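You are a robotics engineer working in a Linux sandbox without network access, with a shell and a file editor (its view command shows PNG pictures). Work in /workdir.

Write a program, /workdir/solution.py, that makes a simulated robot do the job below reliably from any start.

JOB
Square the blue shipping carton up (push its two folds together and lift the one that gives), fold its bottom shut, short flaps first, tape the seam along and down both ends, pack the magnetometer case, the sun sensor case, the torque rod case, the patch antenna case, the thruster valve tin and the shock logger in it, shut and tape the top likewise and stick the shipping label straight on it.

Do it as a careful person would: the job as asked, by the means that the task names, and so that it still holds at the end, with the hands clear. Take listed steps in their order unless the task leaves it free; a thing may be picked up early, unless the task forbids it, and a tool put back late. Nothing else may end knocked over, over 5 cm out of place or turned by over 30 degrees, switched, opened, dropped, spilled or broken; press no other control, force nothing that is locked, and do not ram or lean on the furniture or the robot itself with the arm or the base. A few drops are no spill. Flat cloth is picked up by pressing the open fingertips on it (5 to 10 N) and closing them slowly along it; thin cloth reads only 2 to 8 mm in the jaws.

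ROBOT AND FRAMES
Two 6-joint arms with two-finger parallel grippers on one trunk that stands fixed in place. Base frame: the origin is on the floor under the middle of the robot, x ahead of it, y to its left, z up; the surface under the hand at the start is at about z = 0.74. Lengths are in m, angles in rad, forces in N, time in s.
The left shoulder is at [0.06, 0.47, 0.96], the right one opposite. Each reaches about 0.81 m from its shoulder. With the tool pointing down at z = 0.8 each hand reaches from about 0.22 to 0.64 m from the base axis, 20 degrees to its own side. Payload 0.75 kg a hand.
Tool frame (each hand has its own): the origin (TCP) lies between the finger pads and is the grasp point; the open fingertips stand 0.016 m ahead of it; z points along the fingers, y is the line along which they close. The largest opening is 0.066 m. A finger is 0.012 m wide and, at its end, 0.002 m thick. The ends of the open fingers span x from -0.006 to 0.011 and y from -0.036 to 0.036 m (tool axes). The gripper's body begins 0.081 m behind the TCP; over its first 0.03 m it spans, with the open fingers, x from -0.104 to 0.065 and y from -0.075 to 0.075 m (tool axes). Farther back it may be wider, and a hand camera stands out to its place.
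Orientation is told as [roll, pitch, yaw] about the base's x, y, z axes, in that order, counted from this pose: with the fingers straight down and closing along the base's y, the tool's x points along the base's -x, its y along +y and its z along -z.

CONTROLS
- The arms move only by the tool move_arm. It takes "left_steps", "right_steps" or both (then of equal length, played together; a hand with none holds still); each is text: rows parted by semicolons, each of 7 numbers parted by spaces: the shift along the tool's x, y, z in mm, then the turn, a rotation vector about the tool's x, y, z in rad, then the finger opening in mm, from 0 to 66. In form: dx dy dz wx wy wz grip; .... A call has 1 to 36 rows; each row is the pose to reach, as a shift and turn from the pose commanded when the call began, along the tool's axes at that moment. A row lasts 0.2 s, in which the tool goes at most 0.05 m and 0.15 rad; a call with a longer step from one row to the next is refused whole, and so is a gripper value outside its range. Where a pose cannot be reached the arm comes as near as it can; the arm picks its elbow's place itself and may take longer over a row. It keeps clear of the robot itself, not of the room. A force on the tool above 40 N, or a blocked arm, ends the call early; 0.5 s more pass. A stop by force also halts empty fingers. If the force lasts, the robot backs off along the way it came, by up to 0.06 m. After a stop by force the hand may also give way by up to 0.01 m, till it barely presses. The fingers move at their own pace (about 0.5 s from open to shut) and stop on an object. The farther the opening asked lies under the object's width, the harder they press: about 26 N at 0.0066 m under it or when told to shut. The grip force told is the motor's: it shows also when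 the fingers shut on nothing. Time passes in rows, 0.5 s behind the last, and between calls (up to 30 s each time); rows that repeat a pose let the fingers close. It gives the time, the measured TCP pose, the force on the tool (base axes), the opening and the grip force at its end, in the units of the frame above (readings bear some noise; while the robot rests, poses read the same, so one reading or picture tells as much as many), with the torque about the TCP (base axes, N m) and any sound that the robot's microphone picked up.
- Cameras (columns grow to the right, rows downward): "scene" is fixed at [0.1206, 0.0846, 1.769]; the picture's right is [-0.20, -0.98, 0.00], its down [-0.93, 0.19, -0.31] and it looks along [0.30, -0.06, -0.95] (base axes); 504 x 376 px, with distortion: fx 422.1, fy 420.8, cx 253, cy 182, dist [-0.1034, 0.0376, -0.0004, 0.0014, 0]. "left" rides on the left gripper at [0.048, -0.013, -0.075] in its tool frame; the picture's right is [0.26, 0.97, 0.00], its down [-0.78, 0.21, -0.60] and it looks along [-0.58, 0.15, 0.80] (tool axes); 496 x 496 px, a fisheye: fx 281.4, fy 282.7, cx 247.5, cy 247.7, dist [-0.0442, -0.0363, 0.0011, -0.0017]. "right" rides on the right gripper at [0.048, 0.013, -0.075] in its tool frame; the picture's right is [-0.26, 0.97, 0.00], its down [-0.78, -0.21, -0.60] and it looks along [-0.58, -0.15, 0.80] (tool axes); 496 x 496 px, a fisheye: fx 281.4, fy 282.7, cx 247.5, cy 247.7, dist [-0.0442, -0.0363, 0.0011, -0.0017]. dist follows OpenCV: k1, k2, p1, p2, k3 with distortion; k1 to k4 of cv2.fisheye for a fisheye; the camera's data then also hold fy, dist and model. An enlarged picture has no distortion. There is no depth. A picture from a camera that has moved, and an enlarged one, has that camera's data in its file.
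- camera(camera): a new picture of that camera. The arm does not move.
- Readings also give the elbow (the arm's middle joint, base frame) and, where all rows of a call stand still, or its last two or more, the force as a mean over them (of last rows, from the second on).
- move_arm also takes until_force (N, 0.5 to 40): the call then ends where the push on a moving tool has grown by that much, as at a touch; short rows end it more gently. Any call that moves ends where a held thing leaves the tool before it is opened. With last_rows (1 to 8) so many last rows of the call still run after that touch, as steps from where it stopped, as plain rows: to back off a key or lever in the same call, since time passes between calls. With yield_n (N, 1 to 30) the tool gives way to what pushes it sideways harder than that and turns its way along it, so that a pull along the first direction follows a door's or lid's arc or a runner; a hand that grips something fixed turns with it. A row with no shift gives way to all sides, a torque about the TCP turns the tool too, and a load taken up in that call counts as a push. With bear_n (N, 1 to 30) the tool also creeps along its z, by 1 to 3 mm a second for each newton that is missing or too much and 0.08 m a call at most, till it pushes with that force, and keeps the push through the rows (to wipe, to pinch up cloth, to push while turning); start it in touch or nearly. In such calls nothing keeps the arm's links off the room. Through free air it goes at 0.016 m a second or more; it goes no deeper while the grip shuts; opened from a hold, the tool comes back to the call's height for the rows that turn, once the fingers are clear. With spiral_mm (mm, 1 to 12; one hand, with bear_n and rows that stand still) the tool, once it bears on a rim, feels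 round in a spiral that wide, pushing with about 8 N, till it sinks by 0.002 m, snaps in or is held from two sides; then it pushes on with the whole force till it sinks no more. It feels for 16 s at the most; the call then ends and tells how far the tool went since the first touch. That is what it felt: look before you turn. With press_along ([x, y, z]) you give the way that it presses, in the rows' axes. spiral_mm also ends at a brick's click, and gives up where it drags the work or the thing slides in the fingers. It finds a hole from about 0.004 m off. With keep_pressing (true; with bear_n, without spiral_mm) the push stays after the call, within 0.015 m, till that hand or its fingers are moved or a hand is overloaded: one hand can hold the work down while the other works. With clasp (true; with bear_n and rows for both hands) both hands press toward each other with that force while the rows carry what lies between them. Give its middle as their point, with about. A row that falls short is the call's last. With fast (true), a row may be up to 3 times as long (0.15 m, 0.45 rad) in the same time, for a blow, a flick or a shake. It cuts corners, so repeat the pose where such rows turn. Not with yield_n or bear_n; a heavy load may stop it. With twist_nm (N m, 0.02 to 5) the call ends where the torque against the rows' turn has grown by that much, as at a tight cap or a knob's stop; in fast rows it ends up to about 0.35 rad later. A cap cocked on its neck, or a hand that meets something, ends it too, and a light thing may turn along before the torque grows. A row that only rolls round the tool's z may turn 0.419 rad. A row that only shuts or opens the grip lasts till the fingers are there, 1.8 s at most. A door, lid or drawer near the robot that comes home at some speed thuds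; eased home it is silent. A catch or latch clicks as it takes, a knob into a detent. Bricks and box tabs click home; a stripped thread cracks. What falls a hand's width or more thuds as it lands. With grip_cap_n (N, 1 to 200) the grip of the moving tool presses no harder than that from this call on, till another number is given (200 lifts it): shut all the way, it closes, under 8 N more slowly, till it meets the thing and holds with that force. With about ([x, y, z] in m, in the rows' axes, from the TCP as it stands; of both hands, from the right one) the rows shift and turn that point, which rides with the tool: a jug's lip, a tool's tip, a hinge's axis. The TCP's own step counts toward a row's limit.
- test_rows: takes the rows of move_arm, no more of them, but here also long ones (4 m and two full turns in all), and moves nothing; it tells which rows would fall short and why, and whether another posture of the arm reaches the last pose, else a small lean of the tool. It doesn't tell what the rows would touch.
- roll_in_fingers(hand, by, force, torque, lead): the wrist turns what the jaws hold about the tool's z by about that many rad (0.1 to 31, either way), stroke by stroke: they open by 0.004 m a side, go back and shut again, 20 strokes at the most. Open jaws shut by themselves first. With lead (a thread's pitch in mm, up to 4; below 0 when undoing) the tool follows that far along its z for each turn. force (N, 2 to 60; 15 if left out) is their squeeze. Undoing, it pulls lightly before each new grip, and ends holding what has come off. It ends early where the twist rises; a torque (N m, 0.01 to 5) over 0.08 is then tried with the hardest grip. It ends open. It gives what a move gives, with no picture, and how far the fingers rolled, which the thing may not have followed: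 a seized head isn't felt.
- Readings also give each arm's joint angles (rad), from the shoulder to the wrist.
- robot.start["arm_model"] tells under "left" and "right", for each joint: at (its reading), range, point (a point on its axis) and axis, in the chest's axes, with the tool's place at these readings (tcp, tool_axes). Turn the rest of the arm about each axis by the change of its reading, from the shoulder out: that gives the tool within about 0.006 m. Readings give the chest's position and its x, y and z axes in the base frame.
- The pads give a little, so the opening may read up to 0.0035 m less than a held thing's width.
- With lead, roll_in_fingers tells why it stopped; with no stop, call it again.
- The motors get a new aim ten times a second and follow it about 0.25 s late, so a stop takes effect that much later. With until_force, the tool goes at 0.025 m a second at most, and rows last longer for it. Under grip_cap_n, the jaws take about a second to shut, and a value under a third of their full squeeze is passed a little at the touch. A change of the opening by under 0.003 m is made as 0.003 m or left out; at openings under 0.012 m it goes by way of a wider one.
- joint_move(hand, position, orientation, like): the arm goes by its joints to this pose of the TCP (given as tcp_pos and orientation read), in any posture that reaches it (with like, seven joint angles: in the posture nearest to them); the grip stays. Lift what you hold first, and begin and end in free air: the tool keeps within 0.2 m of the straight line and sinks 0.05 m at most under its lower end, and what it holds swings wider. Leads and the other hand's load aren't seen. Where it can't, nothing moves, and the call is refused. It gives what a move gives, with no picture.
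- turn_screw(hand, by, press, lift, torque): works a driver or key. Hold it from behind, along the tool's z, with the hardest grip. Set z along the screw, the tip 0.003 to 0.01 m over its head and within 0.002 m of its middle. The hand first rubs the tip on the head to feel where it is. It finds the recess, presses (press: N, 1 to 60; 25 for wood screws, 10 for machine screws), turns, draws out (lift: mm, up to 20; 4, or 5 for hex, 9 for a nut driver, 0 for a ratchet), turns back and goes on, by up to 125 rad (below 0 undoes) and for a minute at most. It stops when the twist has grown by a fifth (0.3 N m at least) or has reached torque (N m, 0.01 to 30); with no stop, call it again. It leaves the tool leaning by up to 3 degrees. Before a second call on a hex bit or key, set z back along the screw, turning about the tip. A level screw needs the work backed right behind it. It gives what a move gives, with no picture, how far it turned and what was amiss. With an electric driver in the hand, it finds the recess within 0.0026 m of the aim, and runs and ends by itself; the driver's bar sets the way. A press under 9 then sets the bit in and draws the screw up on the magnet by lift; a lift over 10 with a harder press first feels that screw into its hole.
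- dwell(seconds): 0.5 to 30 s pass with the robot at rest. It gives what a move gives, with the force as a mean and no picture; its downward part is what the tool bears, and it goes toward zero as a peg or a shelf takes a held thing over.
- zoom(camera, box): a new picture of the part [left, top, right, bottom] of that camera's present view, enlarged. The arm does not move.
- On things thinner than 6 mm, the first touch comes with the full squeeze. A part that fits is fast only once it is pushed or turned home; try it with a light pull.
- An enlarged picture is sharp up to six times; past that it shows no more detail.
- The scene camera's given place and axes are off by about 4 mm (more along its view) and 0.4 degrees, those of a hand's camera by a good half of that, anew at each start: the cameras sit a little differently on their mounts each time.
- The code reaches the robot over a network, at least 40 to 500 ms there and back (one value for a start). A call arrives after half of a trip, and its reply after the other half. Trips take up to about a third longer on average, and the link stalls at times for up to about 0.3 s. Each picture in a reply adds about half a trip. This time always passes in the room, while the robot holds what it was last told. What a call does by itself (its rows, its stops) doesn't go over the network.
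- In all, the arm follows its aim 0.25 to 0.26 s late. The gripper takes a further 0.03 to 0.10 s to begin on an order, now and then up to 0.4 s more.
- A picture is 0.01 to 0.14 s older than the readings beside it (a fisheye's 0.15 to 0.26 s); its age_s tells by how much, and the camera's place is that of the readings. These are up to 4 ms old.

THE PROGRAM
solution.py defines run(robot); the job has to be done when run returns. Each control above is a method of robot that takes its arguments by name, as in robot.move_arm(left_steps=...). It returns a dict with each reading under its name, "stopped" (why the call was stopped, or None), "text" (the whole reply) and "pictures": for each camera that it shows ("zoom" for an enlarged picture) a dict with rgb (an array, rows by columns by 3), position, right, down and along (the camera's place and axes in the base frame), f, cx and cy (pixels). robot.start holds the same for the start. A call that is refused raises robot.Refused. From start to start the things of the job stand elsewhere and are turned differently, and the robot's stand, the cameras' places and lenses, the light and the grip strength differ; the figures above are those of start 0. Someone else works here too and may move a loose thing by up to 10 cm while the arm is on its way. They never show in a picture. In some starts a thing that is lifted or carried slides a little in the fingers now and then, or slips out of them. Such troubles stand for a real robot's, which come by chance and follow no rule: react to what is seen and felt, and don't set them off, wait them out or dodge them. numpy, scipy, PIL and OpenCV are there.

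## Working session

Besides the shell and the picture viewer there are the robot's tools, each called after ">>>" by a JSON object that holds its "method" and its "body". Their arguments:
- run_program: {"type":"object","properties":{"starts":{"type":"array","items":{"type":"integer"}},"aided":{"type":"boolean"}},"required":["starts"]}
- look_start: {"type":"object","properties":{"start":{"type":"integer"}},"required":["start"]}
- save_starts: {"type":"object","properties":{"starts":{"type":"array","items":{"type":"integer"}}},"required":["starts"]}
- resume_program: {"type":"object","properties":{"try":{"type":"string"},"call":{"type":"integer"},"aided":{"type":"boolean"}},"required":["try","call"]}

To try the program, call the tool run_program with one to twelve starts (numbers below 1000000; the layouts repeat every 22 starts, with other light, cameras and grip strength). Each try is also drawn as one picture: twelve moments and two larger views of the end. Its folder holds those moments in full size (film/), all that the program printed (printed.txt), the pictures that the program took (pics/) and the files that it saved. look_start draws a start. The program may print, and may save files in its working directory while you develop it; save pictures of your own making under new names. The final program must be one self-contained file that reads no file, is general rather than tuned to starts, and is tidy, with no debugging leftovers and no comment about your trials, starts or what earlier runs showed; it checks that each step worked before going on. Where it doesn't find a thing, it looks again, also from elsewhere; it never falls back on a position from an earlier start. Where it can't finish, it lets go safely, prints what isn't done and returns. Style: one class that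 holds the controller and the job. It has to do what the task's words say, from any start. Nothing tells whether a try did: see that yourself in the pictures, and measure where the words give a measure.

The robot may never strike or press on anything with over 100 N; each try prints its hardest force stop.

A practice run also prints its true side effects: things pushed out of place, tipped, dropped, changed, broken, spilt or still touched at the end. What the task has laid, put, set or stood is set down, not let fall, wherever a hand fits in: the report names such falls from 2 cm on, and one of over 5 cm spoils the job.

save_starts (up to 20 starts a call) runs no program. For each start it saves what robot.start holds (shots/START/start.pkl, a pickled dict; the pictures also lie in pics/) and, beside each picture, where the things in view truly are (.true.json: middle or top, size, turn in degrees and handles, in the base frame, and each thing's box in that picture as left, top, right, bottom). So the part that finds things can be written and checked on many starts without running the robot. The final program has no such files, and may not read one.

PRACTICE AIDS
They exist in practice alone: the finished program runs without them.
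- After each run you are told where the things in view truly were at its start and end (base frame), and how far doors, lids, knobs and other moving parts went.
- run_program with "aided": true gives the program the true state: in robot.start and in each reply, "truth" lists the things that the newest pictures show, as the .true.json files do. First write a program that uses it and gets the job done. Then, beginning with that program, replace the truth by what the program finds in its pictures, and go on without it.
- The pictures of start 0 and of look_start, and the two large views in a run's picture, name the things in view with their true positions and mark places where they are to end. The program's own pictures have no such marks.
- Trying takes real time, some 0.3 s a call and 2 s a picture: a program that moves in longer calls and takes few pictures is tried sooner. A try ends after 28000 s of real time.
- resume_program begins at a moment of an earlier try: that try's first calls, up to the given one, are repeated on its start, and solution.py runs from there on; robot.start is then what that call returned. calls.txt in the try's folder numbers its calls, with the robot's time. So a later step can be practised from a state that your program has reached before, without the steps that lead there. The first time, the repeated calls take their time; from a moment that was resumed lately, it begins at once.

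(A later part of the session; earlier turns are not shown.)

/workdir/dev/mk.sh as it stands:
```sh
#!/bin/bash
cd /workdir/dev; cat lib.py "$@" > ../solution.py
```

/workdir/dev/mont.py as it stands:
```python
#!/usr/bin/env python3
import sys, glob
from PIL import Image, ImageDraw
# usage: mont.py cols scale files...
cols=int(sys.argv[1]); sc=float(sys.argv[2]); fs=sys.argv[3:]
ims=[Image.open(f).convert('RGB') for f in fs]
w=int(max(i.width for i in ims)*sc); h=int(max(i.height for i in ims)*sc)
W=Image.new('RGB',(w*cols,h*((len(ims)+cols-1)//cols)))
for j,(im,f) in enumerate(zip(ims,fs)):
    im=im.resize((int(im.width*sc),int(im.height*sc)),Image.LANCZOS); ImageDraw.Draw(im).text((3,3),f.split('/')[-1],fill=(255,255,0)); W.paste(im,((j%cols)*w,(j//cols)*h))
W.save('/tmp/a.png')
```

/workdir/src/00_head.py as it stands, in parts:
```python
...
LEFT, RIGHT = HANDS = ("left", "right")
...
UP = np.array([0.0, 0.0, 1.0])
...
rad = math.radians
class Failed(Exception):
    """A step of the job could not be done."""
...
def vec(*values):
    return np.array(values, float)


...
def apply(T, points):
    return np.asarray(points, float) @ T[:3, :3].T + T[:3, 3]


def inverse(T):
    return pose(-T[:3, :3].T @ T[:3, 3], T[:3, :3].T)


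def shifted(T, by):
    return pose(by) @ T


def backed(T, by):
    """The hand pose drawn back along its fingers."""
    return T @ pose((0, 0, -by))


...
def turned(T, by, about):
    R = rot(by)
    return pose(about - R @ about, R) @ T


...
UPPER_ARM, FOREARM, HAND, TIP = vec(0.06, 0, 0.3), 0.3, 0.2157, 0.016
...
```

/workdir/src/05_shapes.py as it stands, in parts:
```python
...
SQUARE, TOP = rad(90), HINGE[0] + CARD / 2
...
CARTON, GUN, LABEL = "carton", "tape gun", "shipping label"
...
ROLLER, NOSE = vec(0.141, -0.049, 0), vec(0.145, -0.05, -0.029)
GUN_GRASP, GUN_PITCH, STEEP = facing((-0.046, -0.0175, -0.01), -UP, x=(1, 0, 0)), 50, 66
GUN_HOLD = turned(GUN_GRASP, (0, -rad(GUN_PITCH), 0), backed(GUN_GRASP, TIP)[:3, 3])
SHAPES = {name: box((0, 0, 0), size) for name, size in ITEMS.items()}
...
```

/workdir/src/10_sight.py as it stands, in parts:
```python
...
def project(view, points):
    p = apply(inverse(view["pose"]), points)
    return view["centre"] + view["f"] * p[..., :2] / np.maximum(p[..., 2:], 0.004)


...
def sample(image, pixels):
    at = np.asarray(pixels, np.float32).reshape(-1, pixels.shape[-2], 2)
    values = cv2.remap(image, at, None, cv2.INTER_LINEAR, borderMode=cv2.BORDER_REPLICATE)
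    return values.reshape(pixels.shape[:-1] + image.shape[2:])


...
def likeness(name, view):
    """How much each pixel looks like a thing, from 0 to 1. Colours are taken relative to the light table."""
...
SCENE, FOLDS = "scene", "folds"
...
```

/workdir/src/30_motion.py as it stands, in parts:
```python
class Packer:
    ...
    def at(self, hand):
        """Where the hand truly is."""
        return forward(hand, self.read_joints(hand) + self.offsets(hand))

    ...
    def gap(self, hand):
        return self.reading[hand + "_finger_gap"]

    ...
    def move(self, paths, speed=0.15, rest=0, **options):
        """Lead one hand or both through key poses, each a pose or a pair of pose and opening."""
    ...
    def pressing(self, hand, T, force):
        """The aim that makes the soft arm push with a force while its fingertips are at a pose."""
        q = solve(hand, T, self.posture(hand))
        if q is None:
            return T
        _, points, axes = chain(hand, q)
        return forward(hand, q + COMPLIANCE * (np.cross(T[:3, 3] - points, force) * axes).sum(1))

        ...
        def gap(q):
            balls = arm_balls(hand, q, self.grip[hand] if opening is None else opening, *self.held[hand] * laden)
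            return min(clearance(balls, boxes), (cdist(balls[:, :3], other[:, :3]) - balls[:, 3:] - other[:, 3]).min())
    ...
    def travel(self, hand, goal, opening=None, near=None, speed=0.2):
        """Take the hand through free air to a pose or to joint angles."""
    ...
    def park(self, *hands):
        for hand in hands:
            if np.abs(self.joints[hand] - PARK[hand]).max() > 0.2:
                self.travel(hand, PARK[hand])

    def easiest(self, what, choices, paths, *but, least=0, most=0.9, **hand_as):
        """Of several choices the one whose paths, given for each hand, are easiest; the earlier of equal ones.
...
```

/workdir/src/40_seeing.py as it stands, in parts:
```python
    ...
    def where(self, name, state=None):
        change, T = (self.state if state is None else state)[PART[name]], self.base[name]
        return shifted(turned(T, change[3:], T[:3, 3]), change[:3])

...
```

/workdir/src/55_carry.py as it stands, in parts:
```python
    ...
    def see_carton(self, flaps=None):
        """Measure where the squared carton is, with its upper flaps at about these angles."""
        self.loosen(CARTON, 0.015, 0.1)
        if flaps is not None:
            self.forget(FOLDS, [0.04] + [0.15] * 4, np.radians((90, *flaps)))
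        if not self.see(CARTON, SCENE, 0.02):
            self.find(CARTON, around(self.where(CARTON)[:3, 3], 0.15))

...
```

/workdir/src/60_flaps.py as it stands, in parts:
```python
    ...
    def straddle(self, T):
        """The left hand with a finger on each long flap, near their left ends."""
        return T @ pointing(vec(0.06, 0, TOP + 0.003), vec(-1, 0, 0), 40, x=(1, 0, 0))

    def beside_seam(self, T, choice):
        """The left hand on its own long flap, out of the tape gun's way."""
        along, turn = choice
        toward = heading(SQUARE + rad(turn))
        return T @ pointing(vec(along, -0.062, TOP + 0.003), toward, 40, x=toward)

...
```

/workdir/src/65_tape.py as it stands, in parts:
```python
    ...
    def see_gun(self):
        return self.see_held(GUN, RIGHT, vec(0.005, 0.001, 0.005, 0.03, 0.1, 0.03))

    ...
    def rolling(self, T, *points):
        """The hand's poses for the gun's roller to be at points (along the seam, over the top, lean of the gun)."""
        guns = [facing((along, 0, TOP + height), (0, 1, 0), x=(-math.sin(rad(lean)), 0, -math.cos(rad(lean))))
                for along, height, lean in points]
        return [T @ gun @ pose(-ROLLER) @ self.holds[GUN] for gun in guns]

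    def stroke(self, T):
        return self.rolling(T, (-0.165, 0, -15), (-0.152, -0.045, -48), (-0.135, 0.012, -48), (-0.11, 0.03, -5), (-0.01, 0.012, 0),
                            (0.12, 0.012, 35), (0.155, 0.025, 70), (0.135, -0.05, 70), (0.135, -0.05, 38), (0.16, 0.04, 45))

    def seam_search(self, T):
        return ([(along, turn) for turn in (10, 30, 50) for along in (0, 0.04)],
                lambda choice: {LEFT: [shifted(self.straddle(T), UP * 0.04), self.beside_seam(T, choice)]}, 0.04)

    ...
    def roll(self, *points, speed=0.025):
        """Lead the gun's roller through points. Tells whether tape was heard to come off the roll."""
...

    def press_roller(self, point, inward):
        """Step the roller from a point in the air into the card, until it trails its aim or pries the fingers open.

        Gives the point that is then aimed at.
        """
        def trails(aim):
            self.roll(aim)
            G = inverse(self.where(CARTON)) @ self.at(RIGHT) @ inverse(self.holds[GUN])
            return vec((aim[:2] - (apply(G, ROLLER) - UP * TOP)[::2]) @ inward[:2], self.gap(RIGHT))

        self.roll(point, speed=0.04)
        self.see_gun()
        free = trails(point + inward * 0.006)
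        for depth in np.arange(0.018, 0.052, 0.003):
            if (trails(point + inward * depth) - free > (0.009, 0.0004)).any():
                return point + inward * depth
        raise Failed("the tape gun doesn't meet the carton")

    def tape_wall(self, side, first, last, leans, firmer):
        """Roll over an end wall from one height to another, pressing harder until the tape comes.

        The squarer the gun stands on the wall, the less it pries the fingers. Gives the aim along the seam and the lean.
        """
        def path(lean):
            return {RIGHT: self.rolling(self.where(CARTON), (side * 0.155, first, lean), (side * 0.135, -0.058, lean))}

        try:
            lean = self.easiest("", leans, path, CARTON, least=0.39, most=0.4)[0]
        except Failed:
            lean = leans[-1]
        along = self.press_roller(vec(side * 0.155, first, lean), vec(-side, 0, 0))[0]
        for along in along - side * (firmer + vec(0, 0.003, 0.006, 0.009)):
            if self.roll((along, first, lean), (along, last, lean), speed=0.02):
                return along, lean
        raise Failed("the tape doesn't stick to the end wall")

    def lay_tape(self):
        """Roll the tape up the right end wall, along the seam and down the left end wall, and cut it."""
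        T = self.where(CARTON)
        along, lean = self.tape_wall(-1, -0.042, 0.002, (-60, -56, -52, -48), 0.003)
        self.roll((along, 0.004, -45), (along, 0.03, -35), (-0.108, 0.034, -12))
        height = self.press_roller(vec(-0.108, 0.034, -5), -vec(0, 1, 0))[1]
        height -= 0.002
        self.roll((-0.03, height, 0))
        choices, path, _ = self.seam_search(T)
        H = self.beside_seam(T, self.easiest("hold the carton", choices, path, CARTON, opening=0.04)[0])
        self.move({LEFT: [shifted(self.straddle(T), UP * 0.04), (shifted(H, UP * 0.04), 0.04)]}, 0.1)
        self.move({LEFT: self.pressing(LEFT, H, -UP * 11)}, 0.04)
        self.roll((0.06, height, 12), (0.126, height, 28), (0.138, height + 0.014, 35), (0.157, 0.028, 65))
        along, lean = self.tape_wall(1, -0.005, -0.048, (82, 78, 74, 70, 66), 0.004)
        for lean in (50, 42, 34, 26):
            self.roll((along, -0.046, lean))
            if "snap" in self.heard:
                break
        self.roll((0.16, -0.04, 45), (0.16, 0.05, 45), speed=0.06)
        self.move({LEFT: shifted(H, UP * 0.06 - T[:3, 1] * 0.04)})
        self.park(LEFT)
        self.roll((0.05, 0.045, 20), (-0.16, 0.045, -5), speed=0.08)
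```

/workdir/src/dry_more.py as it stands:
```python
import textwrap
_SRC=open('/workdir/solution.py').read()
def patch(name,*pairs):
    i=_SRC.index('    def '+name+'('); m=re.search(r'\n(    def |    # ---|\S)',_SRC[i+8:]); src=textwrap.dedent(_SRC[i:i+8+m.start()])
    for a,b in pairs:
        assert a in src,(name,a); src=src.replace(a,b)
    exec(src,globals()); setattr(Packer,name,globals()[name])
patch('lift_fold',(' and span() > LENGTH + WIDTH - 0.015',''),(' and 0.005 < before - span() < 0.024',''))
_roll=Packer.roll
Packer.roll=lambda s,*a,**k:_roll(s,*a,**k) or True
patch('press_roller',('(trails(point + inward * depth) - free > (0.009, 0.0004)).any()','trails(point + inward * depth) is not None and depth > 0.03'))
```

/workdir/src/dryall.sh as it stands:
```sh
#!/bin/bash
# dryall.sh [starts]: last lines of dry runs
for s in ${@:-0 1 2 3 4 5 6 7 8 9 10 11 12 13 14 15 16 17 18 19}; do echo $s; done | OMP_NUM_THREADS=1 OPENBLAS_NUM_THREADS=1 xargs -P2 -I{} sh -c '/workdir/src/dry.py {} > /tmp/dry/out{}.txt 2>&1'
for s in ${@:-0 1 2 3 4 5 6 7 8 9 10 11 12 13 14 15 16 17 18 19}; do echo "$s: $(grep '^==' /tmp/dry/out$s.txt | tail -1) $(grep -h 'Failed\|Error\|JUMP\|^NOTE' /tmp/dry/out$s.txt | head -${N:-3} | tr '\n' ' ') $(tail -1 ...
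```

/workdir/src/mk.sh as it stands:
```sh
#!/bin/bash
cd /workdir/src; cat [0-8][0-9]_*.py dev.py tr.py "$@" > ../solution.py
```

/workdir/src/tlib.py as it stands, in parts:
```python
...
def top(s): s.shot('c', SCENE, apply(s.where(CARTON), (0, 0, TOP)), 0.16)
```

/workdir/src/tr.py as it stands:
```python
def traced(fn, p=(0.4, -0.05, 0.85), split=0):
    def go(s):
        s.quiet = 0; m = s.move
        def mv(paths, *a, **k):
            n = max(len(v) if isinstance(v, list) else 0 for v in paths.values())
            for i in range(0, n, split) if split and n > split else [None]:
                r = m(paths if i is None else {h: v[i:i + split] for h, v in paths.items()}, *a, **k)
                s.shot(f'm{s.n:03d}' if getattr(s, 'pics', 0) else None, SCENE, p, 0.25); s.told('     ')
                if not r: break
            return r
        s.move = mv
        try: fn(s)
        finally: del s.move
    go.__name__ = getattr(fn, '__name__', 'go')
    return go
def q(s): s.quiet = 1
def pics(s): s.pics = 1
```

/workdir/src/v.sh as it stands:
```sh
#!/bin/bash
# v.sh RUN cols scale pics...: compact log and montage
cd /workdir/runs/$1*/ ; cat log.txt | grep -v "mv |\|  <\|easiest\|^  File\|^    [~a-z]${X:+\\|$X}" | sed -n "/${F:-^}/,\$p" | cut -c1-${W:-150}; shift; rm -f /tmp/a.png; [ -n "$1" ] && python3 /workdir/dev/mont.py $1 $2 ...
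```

```bash
cd /workdir/src; X=truth ./v.sh 093 3 0.7 c.png d.png e.png
```

```text
from /workdir/runs/082_start0/gu2.pkl
== gl
== watch
== lay_tape
[-155  -42  -48] [-158    1  -45] lean -47 roll -0 yaw -0 g21.6 | true [-155    2  -53] lean -46 roll -1 yaw 0 []
  [188] fit tape right 0.76 [ 0.594 -0.247  0.94 ] 147.8  [-0.1  0.4 -0.5  1.2  1.6  2.1]
[-149  -42  -48] [-152    2  -45] lean -47 roll 0 yaw -0 g21.6 | true [-152    2  -49] lean -46 roll 1 yaw 0 []
[-137  -42  -48] [-141    1  -47] lean -47 roll 0 yaw -0 g21.6 | true [-142    3  -52] lean -46 roll 1 yaw -0 []
[-134  -42  -48] [-137    1  -46] lean -47 roll 0 yaw -0 g21.6 | true [-139    3  -51] lean -46 roll 1 yaw -0 []
[-131  -42  -48] [-136    2  -46] lean -47 roll 0 yaw -0 g21.6 | true [-139    2  -53] lean -45 roll 1 yaw 0 []
[-128  -42  -48] [-136    2  -47] lean -46 roll -0 yaw -0 g21.6 | true [-139    1  -54] lean -45 roll 1 yaw 1 []
[-125  -42  -48] [-135    2  -48] lean -46 roll -0 yaw 0 g21.6 | true [-138    4  -55] lean -44 roll 0 yaw -1 []
[-122  -42  -48] [-134    2  -48] lean -46 roll -0 yaw 0 g21.8 | true [-138    3  -56] lean -44 roll 0 yaw 0 []
[-119    2  -48] [-132    2   -8] lean -46 roll -1 yaw 0 g21.8 | true [-137    0  -18] lean -42 roll -0 yaw 1 ['rip']
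[-108   34  -12] [-110    0   35] lean -12 roll 0 yaw -0 g21.8 | true [-116   -2   32] lean -10 roll 0 yaw 0 ['rip']
[-108   34   -5] [-109   -1   35] lean -5 roll -0 yaw -0 g21.6 | true [-116    2   33] lean -4 roll -0 yaw -4 []
  [211] fit tape right 0.75 [ 0.494 -0.18   1.099] 141.2  [-0.1  0.4 -0.6  1.2  1.7  2.1]
[-108   28   -5] [-110   -1   28] lean -5 roll 0 yaw 0 g21.6 | true [-112   -2   27] lean -5 roll 0 yaw 0 []
[-108   16   -5] [-110   -1   17] lean -5 roll -0 yaw 0 g21.6 | true [-115   -8   16] lean -4 roll 0 yaw 6 []
[-108   13   -5] [-110   -1   15] lean -5 roll -0 yaw 0 g21.6 | true [-115   -8   15] lean -4 roll 0 yaw 6 []
[-108   10   -5] [-110   -2   13] lean -5 roll -0 yaw 0 g21.6 | true [-113   -3   13] lean -5 roll 0 yaw 0 []
[-108    7   -5] [-110   -3   13] lean -5 roll -1 yaw 0 g21.6 | true [-114   -8   13] lean -4 roll -1 yaw 3 []
[-108    4   -5] [-109   -3   13] lean -5 roll -1 yaw 0 g21.6 | true [-114   -7   13] lean -4 roll -1 yaw 3 []
[-30   2   0] [-32  -4  11] lean 0 roll -1 yaw 0 g21.6 | true [-36  -7  13] lean 0 roll -1 yaw 1 ['rip', 'snap', 'rip']
[157  28  65] [162   1  24] lean 64 roll -0 yaw 0 g21.6 | true [159  -7  26] lean 61 roll -1 yaw 1 ['rip', 'rip', 'rip', 'rip', 'rip']
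[155  -5  82] [157   2 -10] lean 81 roll -0 yaw 0 g21.6 | true [155  -5  -7] lean 79 roll -1 yaw 2 []
  [236] fit tape right 0.68 [0.099 0.056 0.988] -31.3  [-0.1  0.4 -0.5  1.1  1.8  2.1]
[149  -5  82] [150   3 -11] lean 81 roll -0 yaw 0 g21.6 | true [143  -5  -4] lean 80 roll -1 yaw 2 []
[137  -5  82] [142   0 -12] lean 80 roll -0 yaw -0 g21.6 | true [137  -9  -6] lean 79 roll -1 yaw 1 []
[134  -5  82] [141   0 -11] lean 80 roll -1 yaw -1 g21.8 | true [136  -7  -7] lean 79 roll -2 yaw 2 ['rip']
[131  -5  82] [140   0 -11] lean 80 roll -1 yaw -1 g21.8 | true [136  -9  -8] lean 78 roll -2 yaw 1 []
[128  -5  82] [139   0 -12] lean 80 roll -1 yaw -1 g21.8 | true [137  -9 -11] lean 77 roll -2 yaw 0 []
[124 -48  82] [135  -1 -53] lean 81 roll -1 yaw -1 g22.1 | true [136 -10 -57] lean 76 roll -1 yaw -1 ['rip']
[124 -46  50] [128   1 -49] lean 49 roll -0 yaw 1 g22.7 | true [136 -16 -53] lean 44 roll -1 yaw -1 []
[124 -46  42] [130   1 -49] lean 41 roll 0 yaw 0 g22.7 | true [141 -16 -52] lean 35 roll -1 yaw -2 []
[124 -46  34] [132   1 -48] lean 33 roll -0 yaw 0 g22.7 | true [139 -15 -48] lean 28 roll -1 yaw -2 []
[124 -46  26] [137  -2 -43] lean 24 roll -1 yaw 0 g22.4 | true [146 -17 -42] lean 19 roll -3 yaw -0 []
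[160  50  45] [167   1  48] lean 44 roll -0 yaw 0 g22.4 | true [170 -13  46] lean 39 roll -1 yaw -2 ['snap']
[-160   45   -5] [-163    0   47] lean -5 roll -0 yaw -0 g22.1 | true [-164    1   46] lean -7 roll -2 yaw 0 []
== unwatch
== >ta2
checkpoint ta2 call 264
== put_gun_back
  [268] fit tape right 0.69 [ 0.465 -0.376  0.911] 24.1  [-0.2  0.4 -0.5  1.2  1.7  2. ]
== >pb
checkpoint pb call 273
== <lambda>
== walls
== top
[283] t=602 end | l [0.152 0.611 1.044] e[1 0 1] F[ 1  0 -3] g40.0 | r [ 0.15  -0.611  1.041] e[-1  0 -2] F[ 1 -1  0] g40.0
```

View /tmp/a.png

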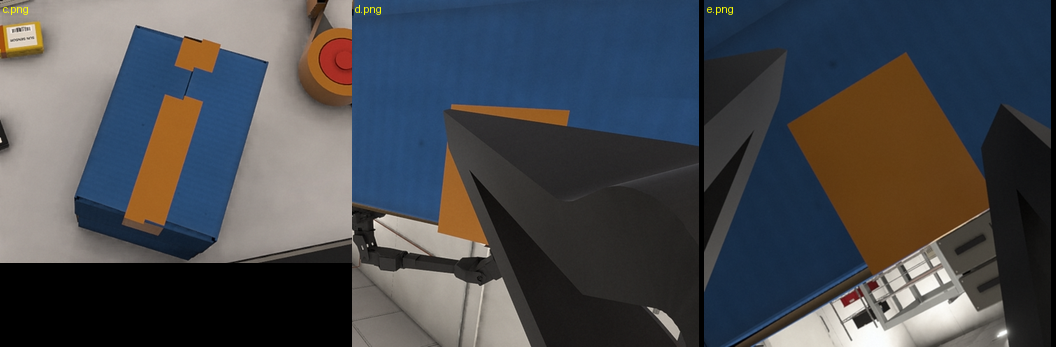

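```bash
cd /workdir/src; python3 - <<'E'
p='65_tape.py'; s=open(p).read()
s=s[:s.index("    def press_roller(self")]+'''    def press_roller(self, point, inward):
        """Step the roller from a point in the air into the card, until it trails its aim or pries the fingers open.

        Gives the point that is then aimed at.
        """
        def trails(aim):
            self.roll(aim)
            G = inverse(self.where(CARTON)) @ self.at(RIGHT) @ inverse(self.holds[GUN])
            return vec((aim[:2] - (apply(G, ROLLER) - UP * TOP)[::2]) @ inward[:2], self.gap(RIGHT))

        self.roll(point, speed=0.04)
        self.see_gun()
        free = trails(point + inward * 0.006)
        for depth in np.arange(0.02, 0.052, 0.003):
            if (trails(point + inward * depth) - free > (0.009, 0.0004)).any():
                return point + inward * depth
        raise Failed("the tape gun doesn't meet the carton")

    def tape_stretch(self, point, inward, firmer, onward):
        """Set the roller on and roll it onward, again and harder if no tape is heard. Gives the aim at the end."""
        for aim in self.press_roller(point, inward) + np.outer(firmer + vec(0, 0.003, 0.006, 0.009), inward):
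            if self.roll(aim, aim + onward, speed=0.02):
                return aim + onward
        raise Failed("the tape doesn't stick")

    def tape_wall(self, side, first, last, leans):
        """Tape an end wall from one height to another. The squarer the gun stands on it, the less it pries the fingers."""
        def path(lean):
            return {RIGHT: self.rolling(self.where(CARTON), (side * 0.155, first, lean), (side * 0.135, -0.058, lean))}

        try:
            lean = self.easiest("", leans, path, CARTON, least=0.39, most=0.4)[0]
        except Failed:
            lean = leans[-1]
        return self.tape_stretch(vec(side * 0.155, first, lean), vec(-side, 0, 0), 0.004, vec(0, last - first, 0))

    def hold_beside_seam(self):
        T = self.where(CARTON)
        choice, q = self.easiest("hold the carton", *self.seam_search(T)[:2], CARTON, opening=0.04)
        H = self.beside_seam(T, choice)
        if self.at(LEFT)[2, 3] > H[2, 3] + 0.04:
            self.travel(LEFT, q[LEFT])
        self.move({LEFT: [shifted(self.straddle(T), UP * 0.04), (shifted(H, UP * 0.04), 0.04)]}, 0.1)
        self.move({LEFT: self.pressing(LEFT, H, -UP * 11)}, 0.04)

    def roll_off_top(self, height):
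        self.roll((0.06, height, 12), (0.126, height + 0.002, 28), (0.138, height + 0.016, 35), (0.157, 0.028, 50))

    def tear_off(self):
        """Draw the gun away, which parts the tape, and clear the top. Tells whether all of the seam is seen taped."""
        self.roll((0.16, 0.07, 40), speed=0.06)
        self.move({LEFT: shifted(self.at(LEFT), UP * 0.06 - self.where(CARTON)[:3, 1] * 0.04)})
        self.park(LEFT)
        self.roll((0.05, 0.05, 20), (-0.165, 0.045, -10), speed=0.08)
        self.see_carton([90] * 4)
        seam = apply(self.where(CARTON), [(u, 0, TOP) for u in np.linspace(-0.11, 0.11, 12)])
        view = self.view(SCENE, seam)
        return (sample(likeness(CARTON, view), project(view, seam)) < 0.5).all()

    def lay_tape(self):
        """Roll the tape up the right end wall, along the seam and down the left end wall."""
        landing, down = vec(-0.108, 0.034, -5), vec(0, -1, 0)
        along = self.tape_wall(-1, -0.042, 0.002, (-60, -56, -52, -48))[0]
        self.roll((along, 0.004, -45), (along, 0.03, -35), (-0.108, 0.034, -12))
        height = self.tape_stretch(landing, down, 0.006, vec(0.078, 0, 5))[1]
        self.hold_beside_seam()
        self.roll_off_top(height)
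        along, height, _ = self.tape_wall(1, -0.005, -0.048, (82, 78, 74, 70, 66))
        self.roll((along, height, 60), (0.155, height, 50))
        for firmer in (0.007, 0.01, None):
            if self.tear_off():
                return
            if firmer:
                self.hold_beside_seam()
                self.roll_off_top(self.press_roller(landing, down)[1] - firmer)
        raise Failed("the tape has a gap")
'''
s=s.replace('''        self.roll((0.06, height, 12), (0.126''','''        self.roll((0.06, height, 12), (0.126''')
s=s.replace('''                self.roll_off_top(self.press_roller(landing, down)[1] - firmer)
''','''                aim = self.press_roller(landing, down) + down * firmer
                self.roll(aim)
                self.roll_off_top(aim[1])
''')
s=s.replace('''(-0.165, 0, -15), (-0.152, -0.045, -48), (-0.135, 0.012, -48), (-0.11, 0.03, -5), (-0.01, 0.012, 0),
                            (0.12, 0.012, 35), (0.155, 0.025, 70), (0.135, -0.05, 70), (0.135, -0.05, 38), (0.16, 0.04, 45))''','''(-0.165, 0.03, -15), (-0.152, -0.045, -48), (-0.135, 0.012, -48), (-0.11, 0.03, -5),
                            (0, 0.012, 5), (0.126, 0.012, 28), (0.155, 0, 68), (0.135, -0.055, 68), (0.16, 0.07, 40))''')
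open(p,'w').write(s)
p='05_shapes.py'; s=open(p).read()
s=s.replace("GUN_HOLD = turned(GUN_GRASP, (0, -rad(GUN_PITCH), 0), backed(GUN_GRASP, TIP)[:3, 3])","GUN_HOLD = turned(GUN_GRASP, (0, -rad(GUN_PITCH), 0), backed(GUN_GRASP, TIP)[:3, 3])")
open(p,'w').write(s)
E
echo "patch('tear_off',('return (sample','return True or (sample'))" >> dry_more.py
./mk.sh y.py; time ./dryall.sh
```

```text
0: == put_gun_back NOTE [ 0.35 -0.16] 135 0.9 NOTE [ 0.35 -0.13] 145 0.51  dry end 0 904.09
1: == put_gun_back NOTE [ 0.35 -0.16] 135 0.9 NOTE [ 0.325 -0.07 ] 145 0.51  dry end 1 906.20
2: == take_gun NOTE [ 0.35 -0.16] 135 0.9 Failed: there is no room to reach the tape gun  dry end 2 258.90
3: == put_gun_back NOTE [ 0.389 -0.16 ] 135 0.65 NOTE [ 0.364 -0.16 ] 145 0.51  dry end 3 902.29
4: == up NOTE [ 0.35 -0.16] 135 0.9 Failed: there is no clear way for the right hand  dry end 4 599.1
5: == put_gun_back NOTE [ 0.35 -0.16] 135 0.9 NOTE [ 0.35 -0.1 ] 145 0.51  dry end 5 889.90
6: == put_gun_back NOTE [ 0.35 -0.16] 135 0.9 NOTE [ 0.35 -0.13] 145 0.51  dry end 6 905.59
7: == put_gun_back NOTE [ 0.35 -0.16] 135 0.9 NOTE [ 0.35 -0.13] 145 0.51  dry end 7 937.79
8: == put_gun_back NOTE [ 0.35 -0.16] 135 0.9 NOTE [ 0.325 -0.19 ] 145 0.51  dry end 8 941.69
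9: == put_gun_back NOTE [ 0.35 -0.16] 135 0.9 NOTE [ 0.38 -0.13] 135 0.51  dry end 9 906.80
10: == put_gun_back NOTE [ 0.35 -0.16] 135 0.9 NOTE [ 0.38 -0.13] 135 0.51  dry end 10 910.1
11: == take_gun NOTE [ 0.35 -0.16] 135 0.9 Failed: there is no room to swing the tape gun  dry end 11 280.1
12: == put_gun_back NOTE [ 0.35 -0.16] 135 0.9 NOTE [ 0.35 -0.13] 145 0.51  dry end 12 890.9
13: == put_gun_back JUMP left 0.9486012845559895 NOTE [ 0.35 -0.19] 135 0.43 JUMP left 0.472478415519181  dry end 13 907.8
14: == take_gun NOTE [ 0.325 -0.1  ] 145 0.86 Failed: there is no room to swing the tape gun  dry end 14 320.7
15: == put_gun_back NOTE [ 0.35 -0.16] 135 0.9 NOTE [ 0.35 -0.19] 135 0.51  dry end 15 906.8
16: == put_gun_back NOTE [ 0.35 -0.16] 135 0.9 NOTE [ 0.38 -0.19] 135 0.51  dry end 16 886.9
17: == diag Failed: there is no way to move the carton  dry end 17 191.9
18: == put_gun_back NOTE [ 0.35 -0.16] 135 0.9 NOTE [ 0.35 -0.13] 135 0.51  dry end 18 902.9
19: == put_gun_back NOTE [ 0.35 -0.16] 135 0.9 NOTE [ 0.35 -0.16] 145 0.51  dry end 19 902.6
real	1m44.734s
user	3m19.358s
sys	0m2.069s
```

```bash
cd /workdir/src; ls; wc -l *.py; cat mk.sh; cat 00_head.py 05_shapes.py
```

```text
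00_head.py
05_shapes.py
10_sight.py
30_motion.py
40_seeing.py
50_square.py
55_carry.py
60_flaps.py
65_tape.py
dev.py
dry.py
dry_more.py
dryall.sh
lg.sh
mk.sh
old
t1.py
t2.py
t3.py
t4.py
tlib.py
tr.py
v.sh
y.py
y0.py
y1.py
y2.py
y3.py
ychain.py
   216 00_head.py
   113 05_shapes.py
   184 10_sight.py
   246 30_motion.py
   232 40_seeing.py
   136 50_square.py
   134 55_carry.py
   105 60_flaps.py
   192 65_tape.py
   108 dev.py
    39 dry.py
    12 dry_more.py
    22 t1.py
     9 t2.py
     2 t3.py
     7 t4.py
    52 tlib.py
    17 tr.py
    16 y.py
    17 y0.py
    10 y1.py
    22 y2.py
    15 y3.py
    16 ychain.py
  1922 total
#!/bin/bash
cd /workdir/src; cat [0-8][0-9]_*.py dev.py tr.py "$@" > ../solution.py
"""Square up, tape, pack and label a shipping carton with two arms.

Poses are 4 x 4 matrices in the base frame. A hand's pose is that of the point between its fingertips.
"""
import itertools
import math
import re

import cv2
import numpy as np
from scipy.sparse.csgraph import dijkstra
from scipy.spatial.distance import cdist
from scipy.spatial.transform import Rotation

LEFT, RIGHT = HANDS = ("left", "right")
OTHER, SIDES = {LEFT: RIGHT, RIGHT: LEFT}, ((LEFT, 1), (RIGHT, -1))
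UP = np.array([0.0, 0.0, 1.0])
TABLE = 0.74
rad = math.radians


class Failed(Exception):
    """A step of the job could not be done."""


# ---------------------------------------------------------------- geometry

def vec(*values):
    return np.array(values, float)


def unit(v):
    return np.asarray(v, float) / np.linalg.norm(v, axis=-1, keepdims=True)


def heading(angle):
    return vec(math.cos(angle), math.sin(angle), 0)


def azimuth(v):
    return math.atan2(v[1], v[0])


def wrap(angle, period=2 * math.pi):
    return (angle + period / 2) % period - period / 2


def rot(rotvec):
    return cv2.Rodrigues(np.asarray(rotvec, float))[0]


def rotvec(R):
    return Rotation.from_matrix(R).as_rotvec()


def pose(p=(0, 0, 0), R=None):
    T = np.eye(4)
    T[:3, 3] = p
    if R is not None:
        T[:3, :3] = R
    return T


def facing(p, z, x=None, y=None):
    """The pose at p with this z axis and with its x or y axis as near as can be to the one given."""
    z = unit(z)
    x = unit(np.cross(y if x is None else np.cross(z, x), z))
    return pose(p, np.column_stack([x, np.cross(z, x), z]))


def upright(p, yaw):
    return pose(p, rot(UP * yaw))


def apply(T, points):
    return np.asarray(points, float) @ T[:3, :3].T + T[:3, 3]


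def inverse(T):
    return pose(-T[:3, :3].T @ T[:3, 3], T[:3, :3].T)


def shifted(T, by):
    return pose(by) @ T


def backed(T, by):
    """The hand pose drawn back along its fingers."""
    return T @ pose((0, 0, -by))


def pitched(degrees):
    return pose(R=rot((0, rad(degrees), 0)))


def rolled(degrees):
    return pose(R=rot((rad(degrees), 0, 0)))


def turned(T, by, about):
    R = rot(by)
    return pose(about - R @ about, R) @ T


def blend(A, B, t):
    return pose(A[:3, 3] + (B[:3, 3] - A[:3, 3]) * t, A[:3, :3] @ rot(rotvec(A[:3, :3].T @ B[:3, :3]) * t))


def pointing(p, toward, tilt, **axis):
    """A hand at p whose fingers point down, but tilted by so many degrees toward a level direction."""
    return facing(p, toward * math.sin(rad(tilt)) - UP * math.cos(rad(tilt)), **axis)


def apart(A, B):
    """Distance and angle between two poses."""
    return np.linalg.norm(B[:3, 3] - A[:3, 3]), np.linalg.norm(rotvec(A[:3, :3].T @ B[:3, :3]))


# ---------------------------------------------------------------- the arms
# Joints: azimuth, shoulder, elbow, forearm roll, wrist bend, tool roll; right-handed on both arms.

SHOULDER = {LEFT: vec(0.06, 0.47, 0.96), RIGHT: vec(0.06, -0.47, 0.96)}
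JOINT_SIGN = {LEFT: vec(-1, 1, 1, -1, 1, -1), RIGHT: np.ones(6)}
JOINT_LOW = vec(-3.054, -1.815, 0.035, -3.054, -1.833, -3.054)
JOINT_HIGH = vec(3.054, 1.222, 3.107, 3.054, 2.199, 3.054)
PARK = {LEFT: vec(1, -0.75, 2.2, 0, 1.55, 0), RIGHT: vec(-1, -0.75, 2.2, 0, 1.55, 0)}
SWING = vec(0.5, 0.5, 0.4, 0.2, 0.2, 0.15)  # about how far each joint moves the hand, in m a rad
UPPER_ARM, FOREARM, HAND, TIP = vec(0.06, 0, 0.3), 0.3, 0.2157, 0.016
FINGERS_DOWN = np.diag([-1.0, 1.0, -1.0])
OPEN = 0.066
COMPLIANCE = vec(0.0062, 0.005, 0.0045, 0.011, 0.008, 0.05)  # rad a N m
NO_LOAD = (0, (0, 0, 0))


def chain(hand, q):
    """The fingertip pose, and a point on and the axis of each joint."""
    R, frames = np.eye(3), []
    for angle, axis in zip(q, np.eye(3)[[2, 1, 1, 2, 1, 2]]):
        R = R @ rot(axis * angle)
        frames.append((R, R @ axis))
    elbow = SHOULDER[hand] + frames[1][0] @ UPPER_ARM
    wrist = elbow + frames[2][0][:, 2] * FOREARM
    points = np.array([SHOULDER[hand], SHOULDER[hand], elbow, wrist, wrist, wrist])
    return pose(wrist + R[:, 2] * HAND, R), points, np.array([axis for _, axis in frames])


def forward(hand, q):
    return chain(hand, q)[0]


def joint_room(q):
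    return min((q - JOINT_LOW).min(), (JOINT_HIGH - q).min())


def spare_reach(hand, T):
    return np.linalg.norm(UPPER_ARM) + FOREARM - math.dist(backed(T, HAND)[:3, 3], SHOULDER[hand])


def postures(hand, T):
    """The two sets of joint angles that give a fingertip pose, or none if it is too far or too near."""
    w = backed(T, HAND)[:3, 3] - SHOULDER[hand]
    d, upper, crank = np.linalg.norm(w), np.linalg.norm(UPPER_ARM), math.atan2(UPPER_ARM[0], UPPER_ARM[2])
    if not 0.1 < d < upper + FOREARM - 0.003:
        return []
    shoulder = math.atan2(math.hypot(w[0], w[1]), w[2]) - crank
    shoulder -= math.acos((upper ** 2 + d ** 2 - FOREARM ** 2) / (2 * upper * d))
    elbow = math.pi + crank - math.acos((upper ** 2 + FOREARM ** 2 - d ** 2) / (2 * upper * FOREARM))
    M = (rot(UP * azimuth(w)) @ rot((0, shoulder + elbow, 0))).T @ T[:3, :3]
    q = vec(azimuth(w), shoulder, elbow, math.atan2(M[1, 2], M[0, 2]), math.acos(np.clip(M[2, 2], -1, 1)),
            math.atan2(M[2, 1], -M[2, 0]))
    return sorted([q, wrap(q * vec(1, 1, 1, 1, -1, 1) + vec(0, 0, 0, math.pi, 0, math.pi))], key=lambda q: abs(q[3]))


def solve(hand, T, near=None):
    """Joint angles within their limits for a fingertip pose, nearest to the ones given, or None."""
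    if near is None:
        return next((q for q in postures(hand, T) if joint_room(q) > 0.12), None)
    q = min((near + wrap(q - near) for q in postures(hand, T)), key=lambda q: np.abs(q - near).sum(), default=None)
    return q if q is not None and joint_room(q) > 0.03 else None


def rehearse(hand, poses, gap=None, start=None, least=0):
    """How easily an arm follows poses, from 0 (not at all) to 1, and the joint angles to begin with.

    What counts is the least of its room in the joints, its spare reach, the bend of its wrist and its gap to things.
    """
    best, steps = (0, None), [(poses[0], True)]
    for A, B in zip(poses, poses[1:]):
        parts = 1 + int(np.dot(apart(A, B), (16, 4)))
        steps += [(blend(A, B, k / parts), False) for k in range(1, parts)] + [(B, True)]
    for q in postures(hand, poses[0]) if start is None else [start]:
        first, ease = q, 1 - 0.01 * np.abs(q[3::2]).sum()
        for T, key in steps:
            q = solve(hand, T, q)
            if q is None:
                break
            ease = min(ease, joint_room(q) / 0.3, spare_reach(hand, T) / 0.04, q[4] * np.sign(first[4]) / 0.25,
                       gap(q) / 0.02 if gap and key else 1)
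            if ease <= max(best[0], least):
                break
        else:
            best = ease, first
    return best


def drag(hand, q, side, load):
    """How far each motor's aim has to lead its joint to bear the arm's weight and a load, and to beat friction."""
    T, points, axes = chain(hand, q)
    masses = (((points[1] + points[2]) / 2, 1.2, 2), ((points[2] + points[3]) / 2, 0.9, 3), (points[3], 0.5, 4),
              (apply(T, (-0.01, 0, 0.08 - HAND)), 0.9, 6))
    weight = sum((np.cross(at - points, -9.81 * mass * UP) * axes).sum(1) * (np.arange(6) < borne_by)
                 for at, mass, borne_by in masses)
    carried = (np.cross(apply(T, load[1]) - points, -9.81 * load[0] * UP) * axes).sum(1)
    friction = vec(2.7, 10 + 0.85 * abs(weight[1]) + 2.5 * abs(carried[1]), 9.6, 3.2, 4.8, 3.6)
    return (friction * side - vec(0, 2.3, 1.4, 11, 6, 0) * weight) / 1000 - vec(0, 0.0049, 0.0105, 0, 0, 0) * carried



# ---------------------------------------------------------------- shapes
# The robot is a set of balls (x, y, z, radius). A thing is a set of boxes, each its middle and three half edges.

CORNERS = np.array([(x, y, z) for x in (-1, 1) for y in (-1, 1) for z in (-1, 1)])
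EDGES = np.array([(a, b) for a in range(8) for b in range(a) if a ^ b in (1, 2, 4)])


def beads(*capsules):
    """Balls strung closely along capsules that are given as (from, to, radius)."""
    return np.array([[*p, r] for a, b, r in capsules
                     for p in np.linspace(a, b, 1 + math.ceil(math.dist(a, b) / max(r, 0.012)))])


def box(middle, size):
    return np.array([[middle, *np.diag(size) / 2]], float)


def placed(T, boxes):
    return np.concatenate([apply(T, boxes[:, :1]), boxes[:, 1:] @ T[:3, :3].T], axis=1)


def drum(middle, radius, height, sides=24):
    slat = box((0, 0, 0), (2 * radius * math.cos(math.pi / sides / 2), 2 * math.pi * radius / sides, height))
    return np.vstack([placed(upright(middle, 2 * math.pi * k / sides), slat) for k in range(sides // 2)])


def corners(boxes):
    return boxes[:, :1] + CORNERS @ boxes[:, 1:]


def balls_round(boxes, radius=0.012):
    """Balls along the edges of boxes."""
    return beads(*[(a, b, radius) for a, b in corners(boxes)[:, EDGES].reshape(-1, 2, 3)]) * (1, 1, 1, 0.3)


def clearance(balls, boxes):
    half = np.linalg.norm(boxes[:, 1:], axis=2)
    axes = boxes[:, 1:] / half[..., None]
    local = (balls[:, :3] @ axes.reshape(-1, 3).T).reshape(len(balls), -1, 3) - (axes * boxes[:, :1]).sum(2)
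    return (np.linalg.norm(np.maximum(np.abs(local) - half, 0), axis=2) - balls[:, 3:]).min()


FINGER = beads(((0.002, 0.001, -0.006), (-0.018, 0.01, -0.05), 0.007),
               ((0.002, 0.001, -0.006), (0.01, 0.01, -0.05), 0.007),
               ((-0.018, 0.01, -0.05), (-0.028, 0.018, -0.085), 0.012),
               ((0.01, 0.01, -0.05), (0.012, 0.018, -0.085), 0.012))
PALM = beads(((-0.022, -0.06, -0.112), (-0.022, 0.06, -0.112), 0.015),
             ((0.01, -0.06, -0.112), (0.01, 0.06, -0.112), 0.015),
             ((-0.004, 0, -0.135), (0, 0, -0.2), 0.04),
             ((-0.04, 0, -0.145), (-0.086, 0, -0.13), 0.03),
             ((0.03, 0, -0.115), (0.05, 0, -0.098), 0.016))


def finger_balls(opening):
    finger = FINGER + (0, opening / 2, 0, 0)
    return np.vstack([finger, finger * (1, -1, 1, 1)])


def arm_balls(hand, q, opening, *held):
    """The fingers, the rest of the gripper, what it holds, and the arm."""
    T, (shoulder, _, elbow, wrist, _, _), _ = chain(hand, q)
    near = np.vstack([finger_balls(opening), PALM, *held])
    links = np.vstack([np.linspace(shoulder, elbow, 7), np.linspace(elbow, wrist, 9)])
    return np.vstack([np.c_[apply(T, near[:, :3]), near[:, 3]], np.c_[links, [0.06] * 8 + [0.04] * 8]])


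# The carton's frame lies in its middle, x along its length and z toward the flaps that are worked on.
# Its sides are counted from the long one at -y, anticlockwise. Flaps are at 0 when straight and at 90 degrees when shut.
CARD, LENGTH, WIDTH, FLAP = 0.0035, 0.24, 0.17, 0.0855
HINGE, SLOT = (0.0505, 0.047), (0.0024, 0.004)
SQUARE, TOP = rad(90), HINGE[0] + CARD / 2
ASTRIDE, CLASP = 0.036, 0.06  # the openings with which the fingers span a fold and hold the carton


def carton_boxes(shear, upper, lower):
    side = WIDTH * heading(shear)
    nooks = np.array([vec(x * LENGTH, 0, 0) + y * side for x, y in ((-1, -1), (1, -1), (1, 1), (-1, 1))]) / 2
    boxes = []
    for i, (a, b) in enumerate(zip(nooks, np.roll(nooks, -1, 0))):
        along = unit(b - a)
        out = vec(along[1], -along[0], 0)
        middle = (a + b + out * CARD) / 2
        boxes.append([middle, (b - a) / 2 + along * 0.001, UP * HINGE[i % 2], out * CARD / 2])
        for z, angle in ((UP, upper[i]), (-UP, lower)):
            flap = (z * math.cos(angle) - out * math.sin(angle)) * FLAP / 2
            boxes.append([middle + z * HINGE[i % 2] + flap, (b - a) / 2 - along * SLOT[i % 2], flap,
                          (out * math.cos(angle) + z * math.sin(angle)) * CARD / 2])
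    return np.array(boxes)


CARTON, GUN, LABEL = "carton", "tape gun", "shipping label"
ITEMS = {"magnetometer case": (0.075, 0.05, 0.028), "sun sensor case": (0.07, 0.045, 0.026),
         "torque rod case": (0.1, 0.028, 0.028), "patch antenna case": (0.055, 0.052, 0.022),
         "thruster valve tin": (0.048, 0.048, 0.032), "shock logger": (0.06, 0.036, 0.02)}
MAGNETOMETER, SUN_SENSOR, ROD, ANTENNA, TIN, LOGGER = ITEMS
ROLLER, NOSE = vec(0.141, -0.049, 0), vec(0.145, -0.05, -0.029)
GUN_GRASP, GUN_PITCH, STEEP = facing((-0.046, -0.0175, -0.01), -UP, x=(1, 0, 0)), 50, 66
GUN_HOLD = turned(GUN_GRASP, (0, -rad(GUN_PITCH), 0), backed(GUN_GRASP, TIP)[:3, 3])
SHAPES = {name: box((0, 0, 0), size) for name, size in ITEMS.items()}
SHAPES[TIN] = drum((0, 0, 0), ITEMS[TIN][0] / 2, ITEMS[TIN][2])
SHAPES[LABEL] = box((0, 0, 0), (0.114, 0.076, 0.0004))
SHAPES[GUN] = np.vstack([box((-0.0866, -0.017, 0.001), (0.13, 0.0185, 0.03)), drum((0.037, 0.01, 0), 0.053, 0.0535),
                         drum(ROLLER, 0.0115, 0.0565, 8),
                         placed(upright((0.092, 0.016, 0), rad(-61)), box((0, 0, 0), (0.078, 0.001, 0.053))),
                         placed(upright((0.13, -0.029, 0), rad(-29)), box((0, 0, 0), (0.045, 0.001, 0.053)))])
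OUTLINES = {**SHAPES, **{name: box((0, 0, 0), np.subtract(size, 0.0016)) for name, size in ITEMS.items()},
            TIN: drum((0, 0, ITEMS[TIN][2] / 2 - 0.0005), ITEMS[TIN][0] / 2, 0.001)}
HEIGHTS = {GUN: 0.029, LABEL: 0.075, **{name: size[2] / 2 for name, size in ITEMS.items()}}
FEEDER = box((0.028, 0, -0.039), (0.125, 0.125, 0.074))
PLATFORM = box((-0.12, 0, 0.533), (0.6, 1.4, 0.6))
WORKTOP = ((0.2, -0.72), (0.85, 0.72))
```

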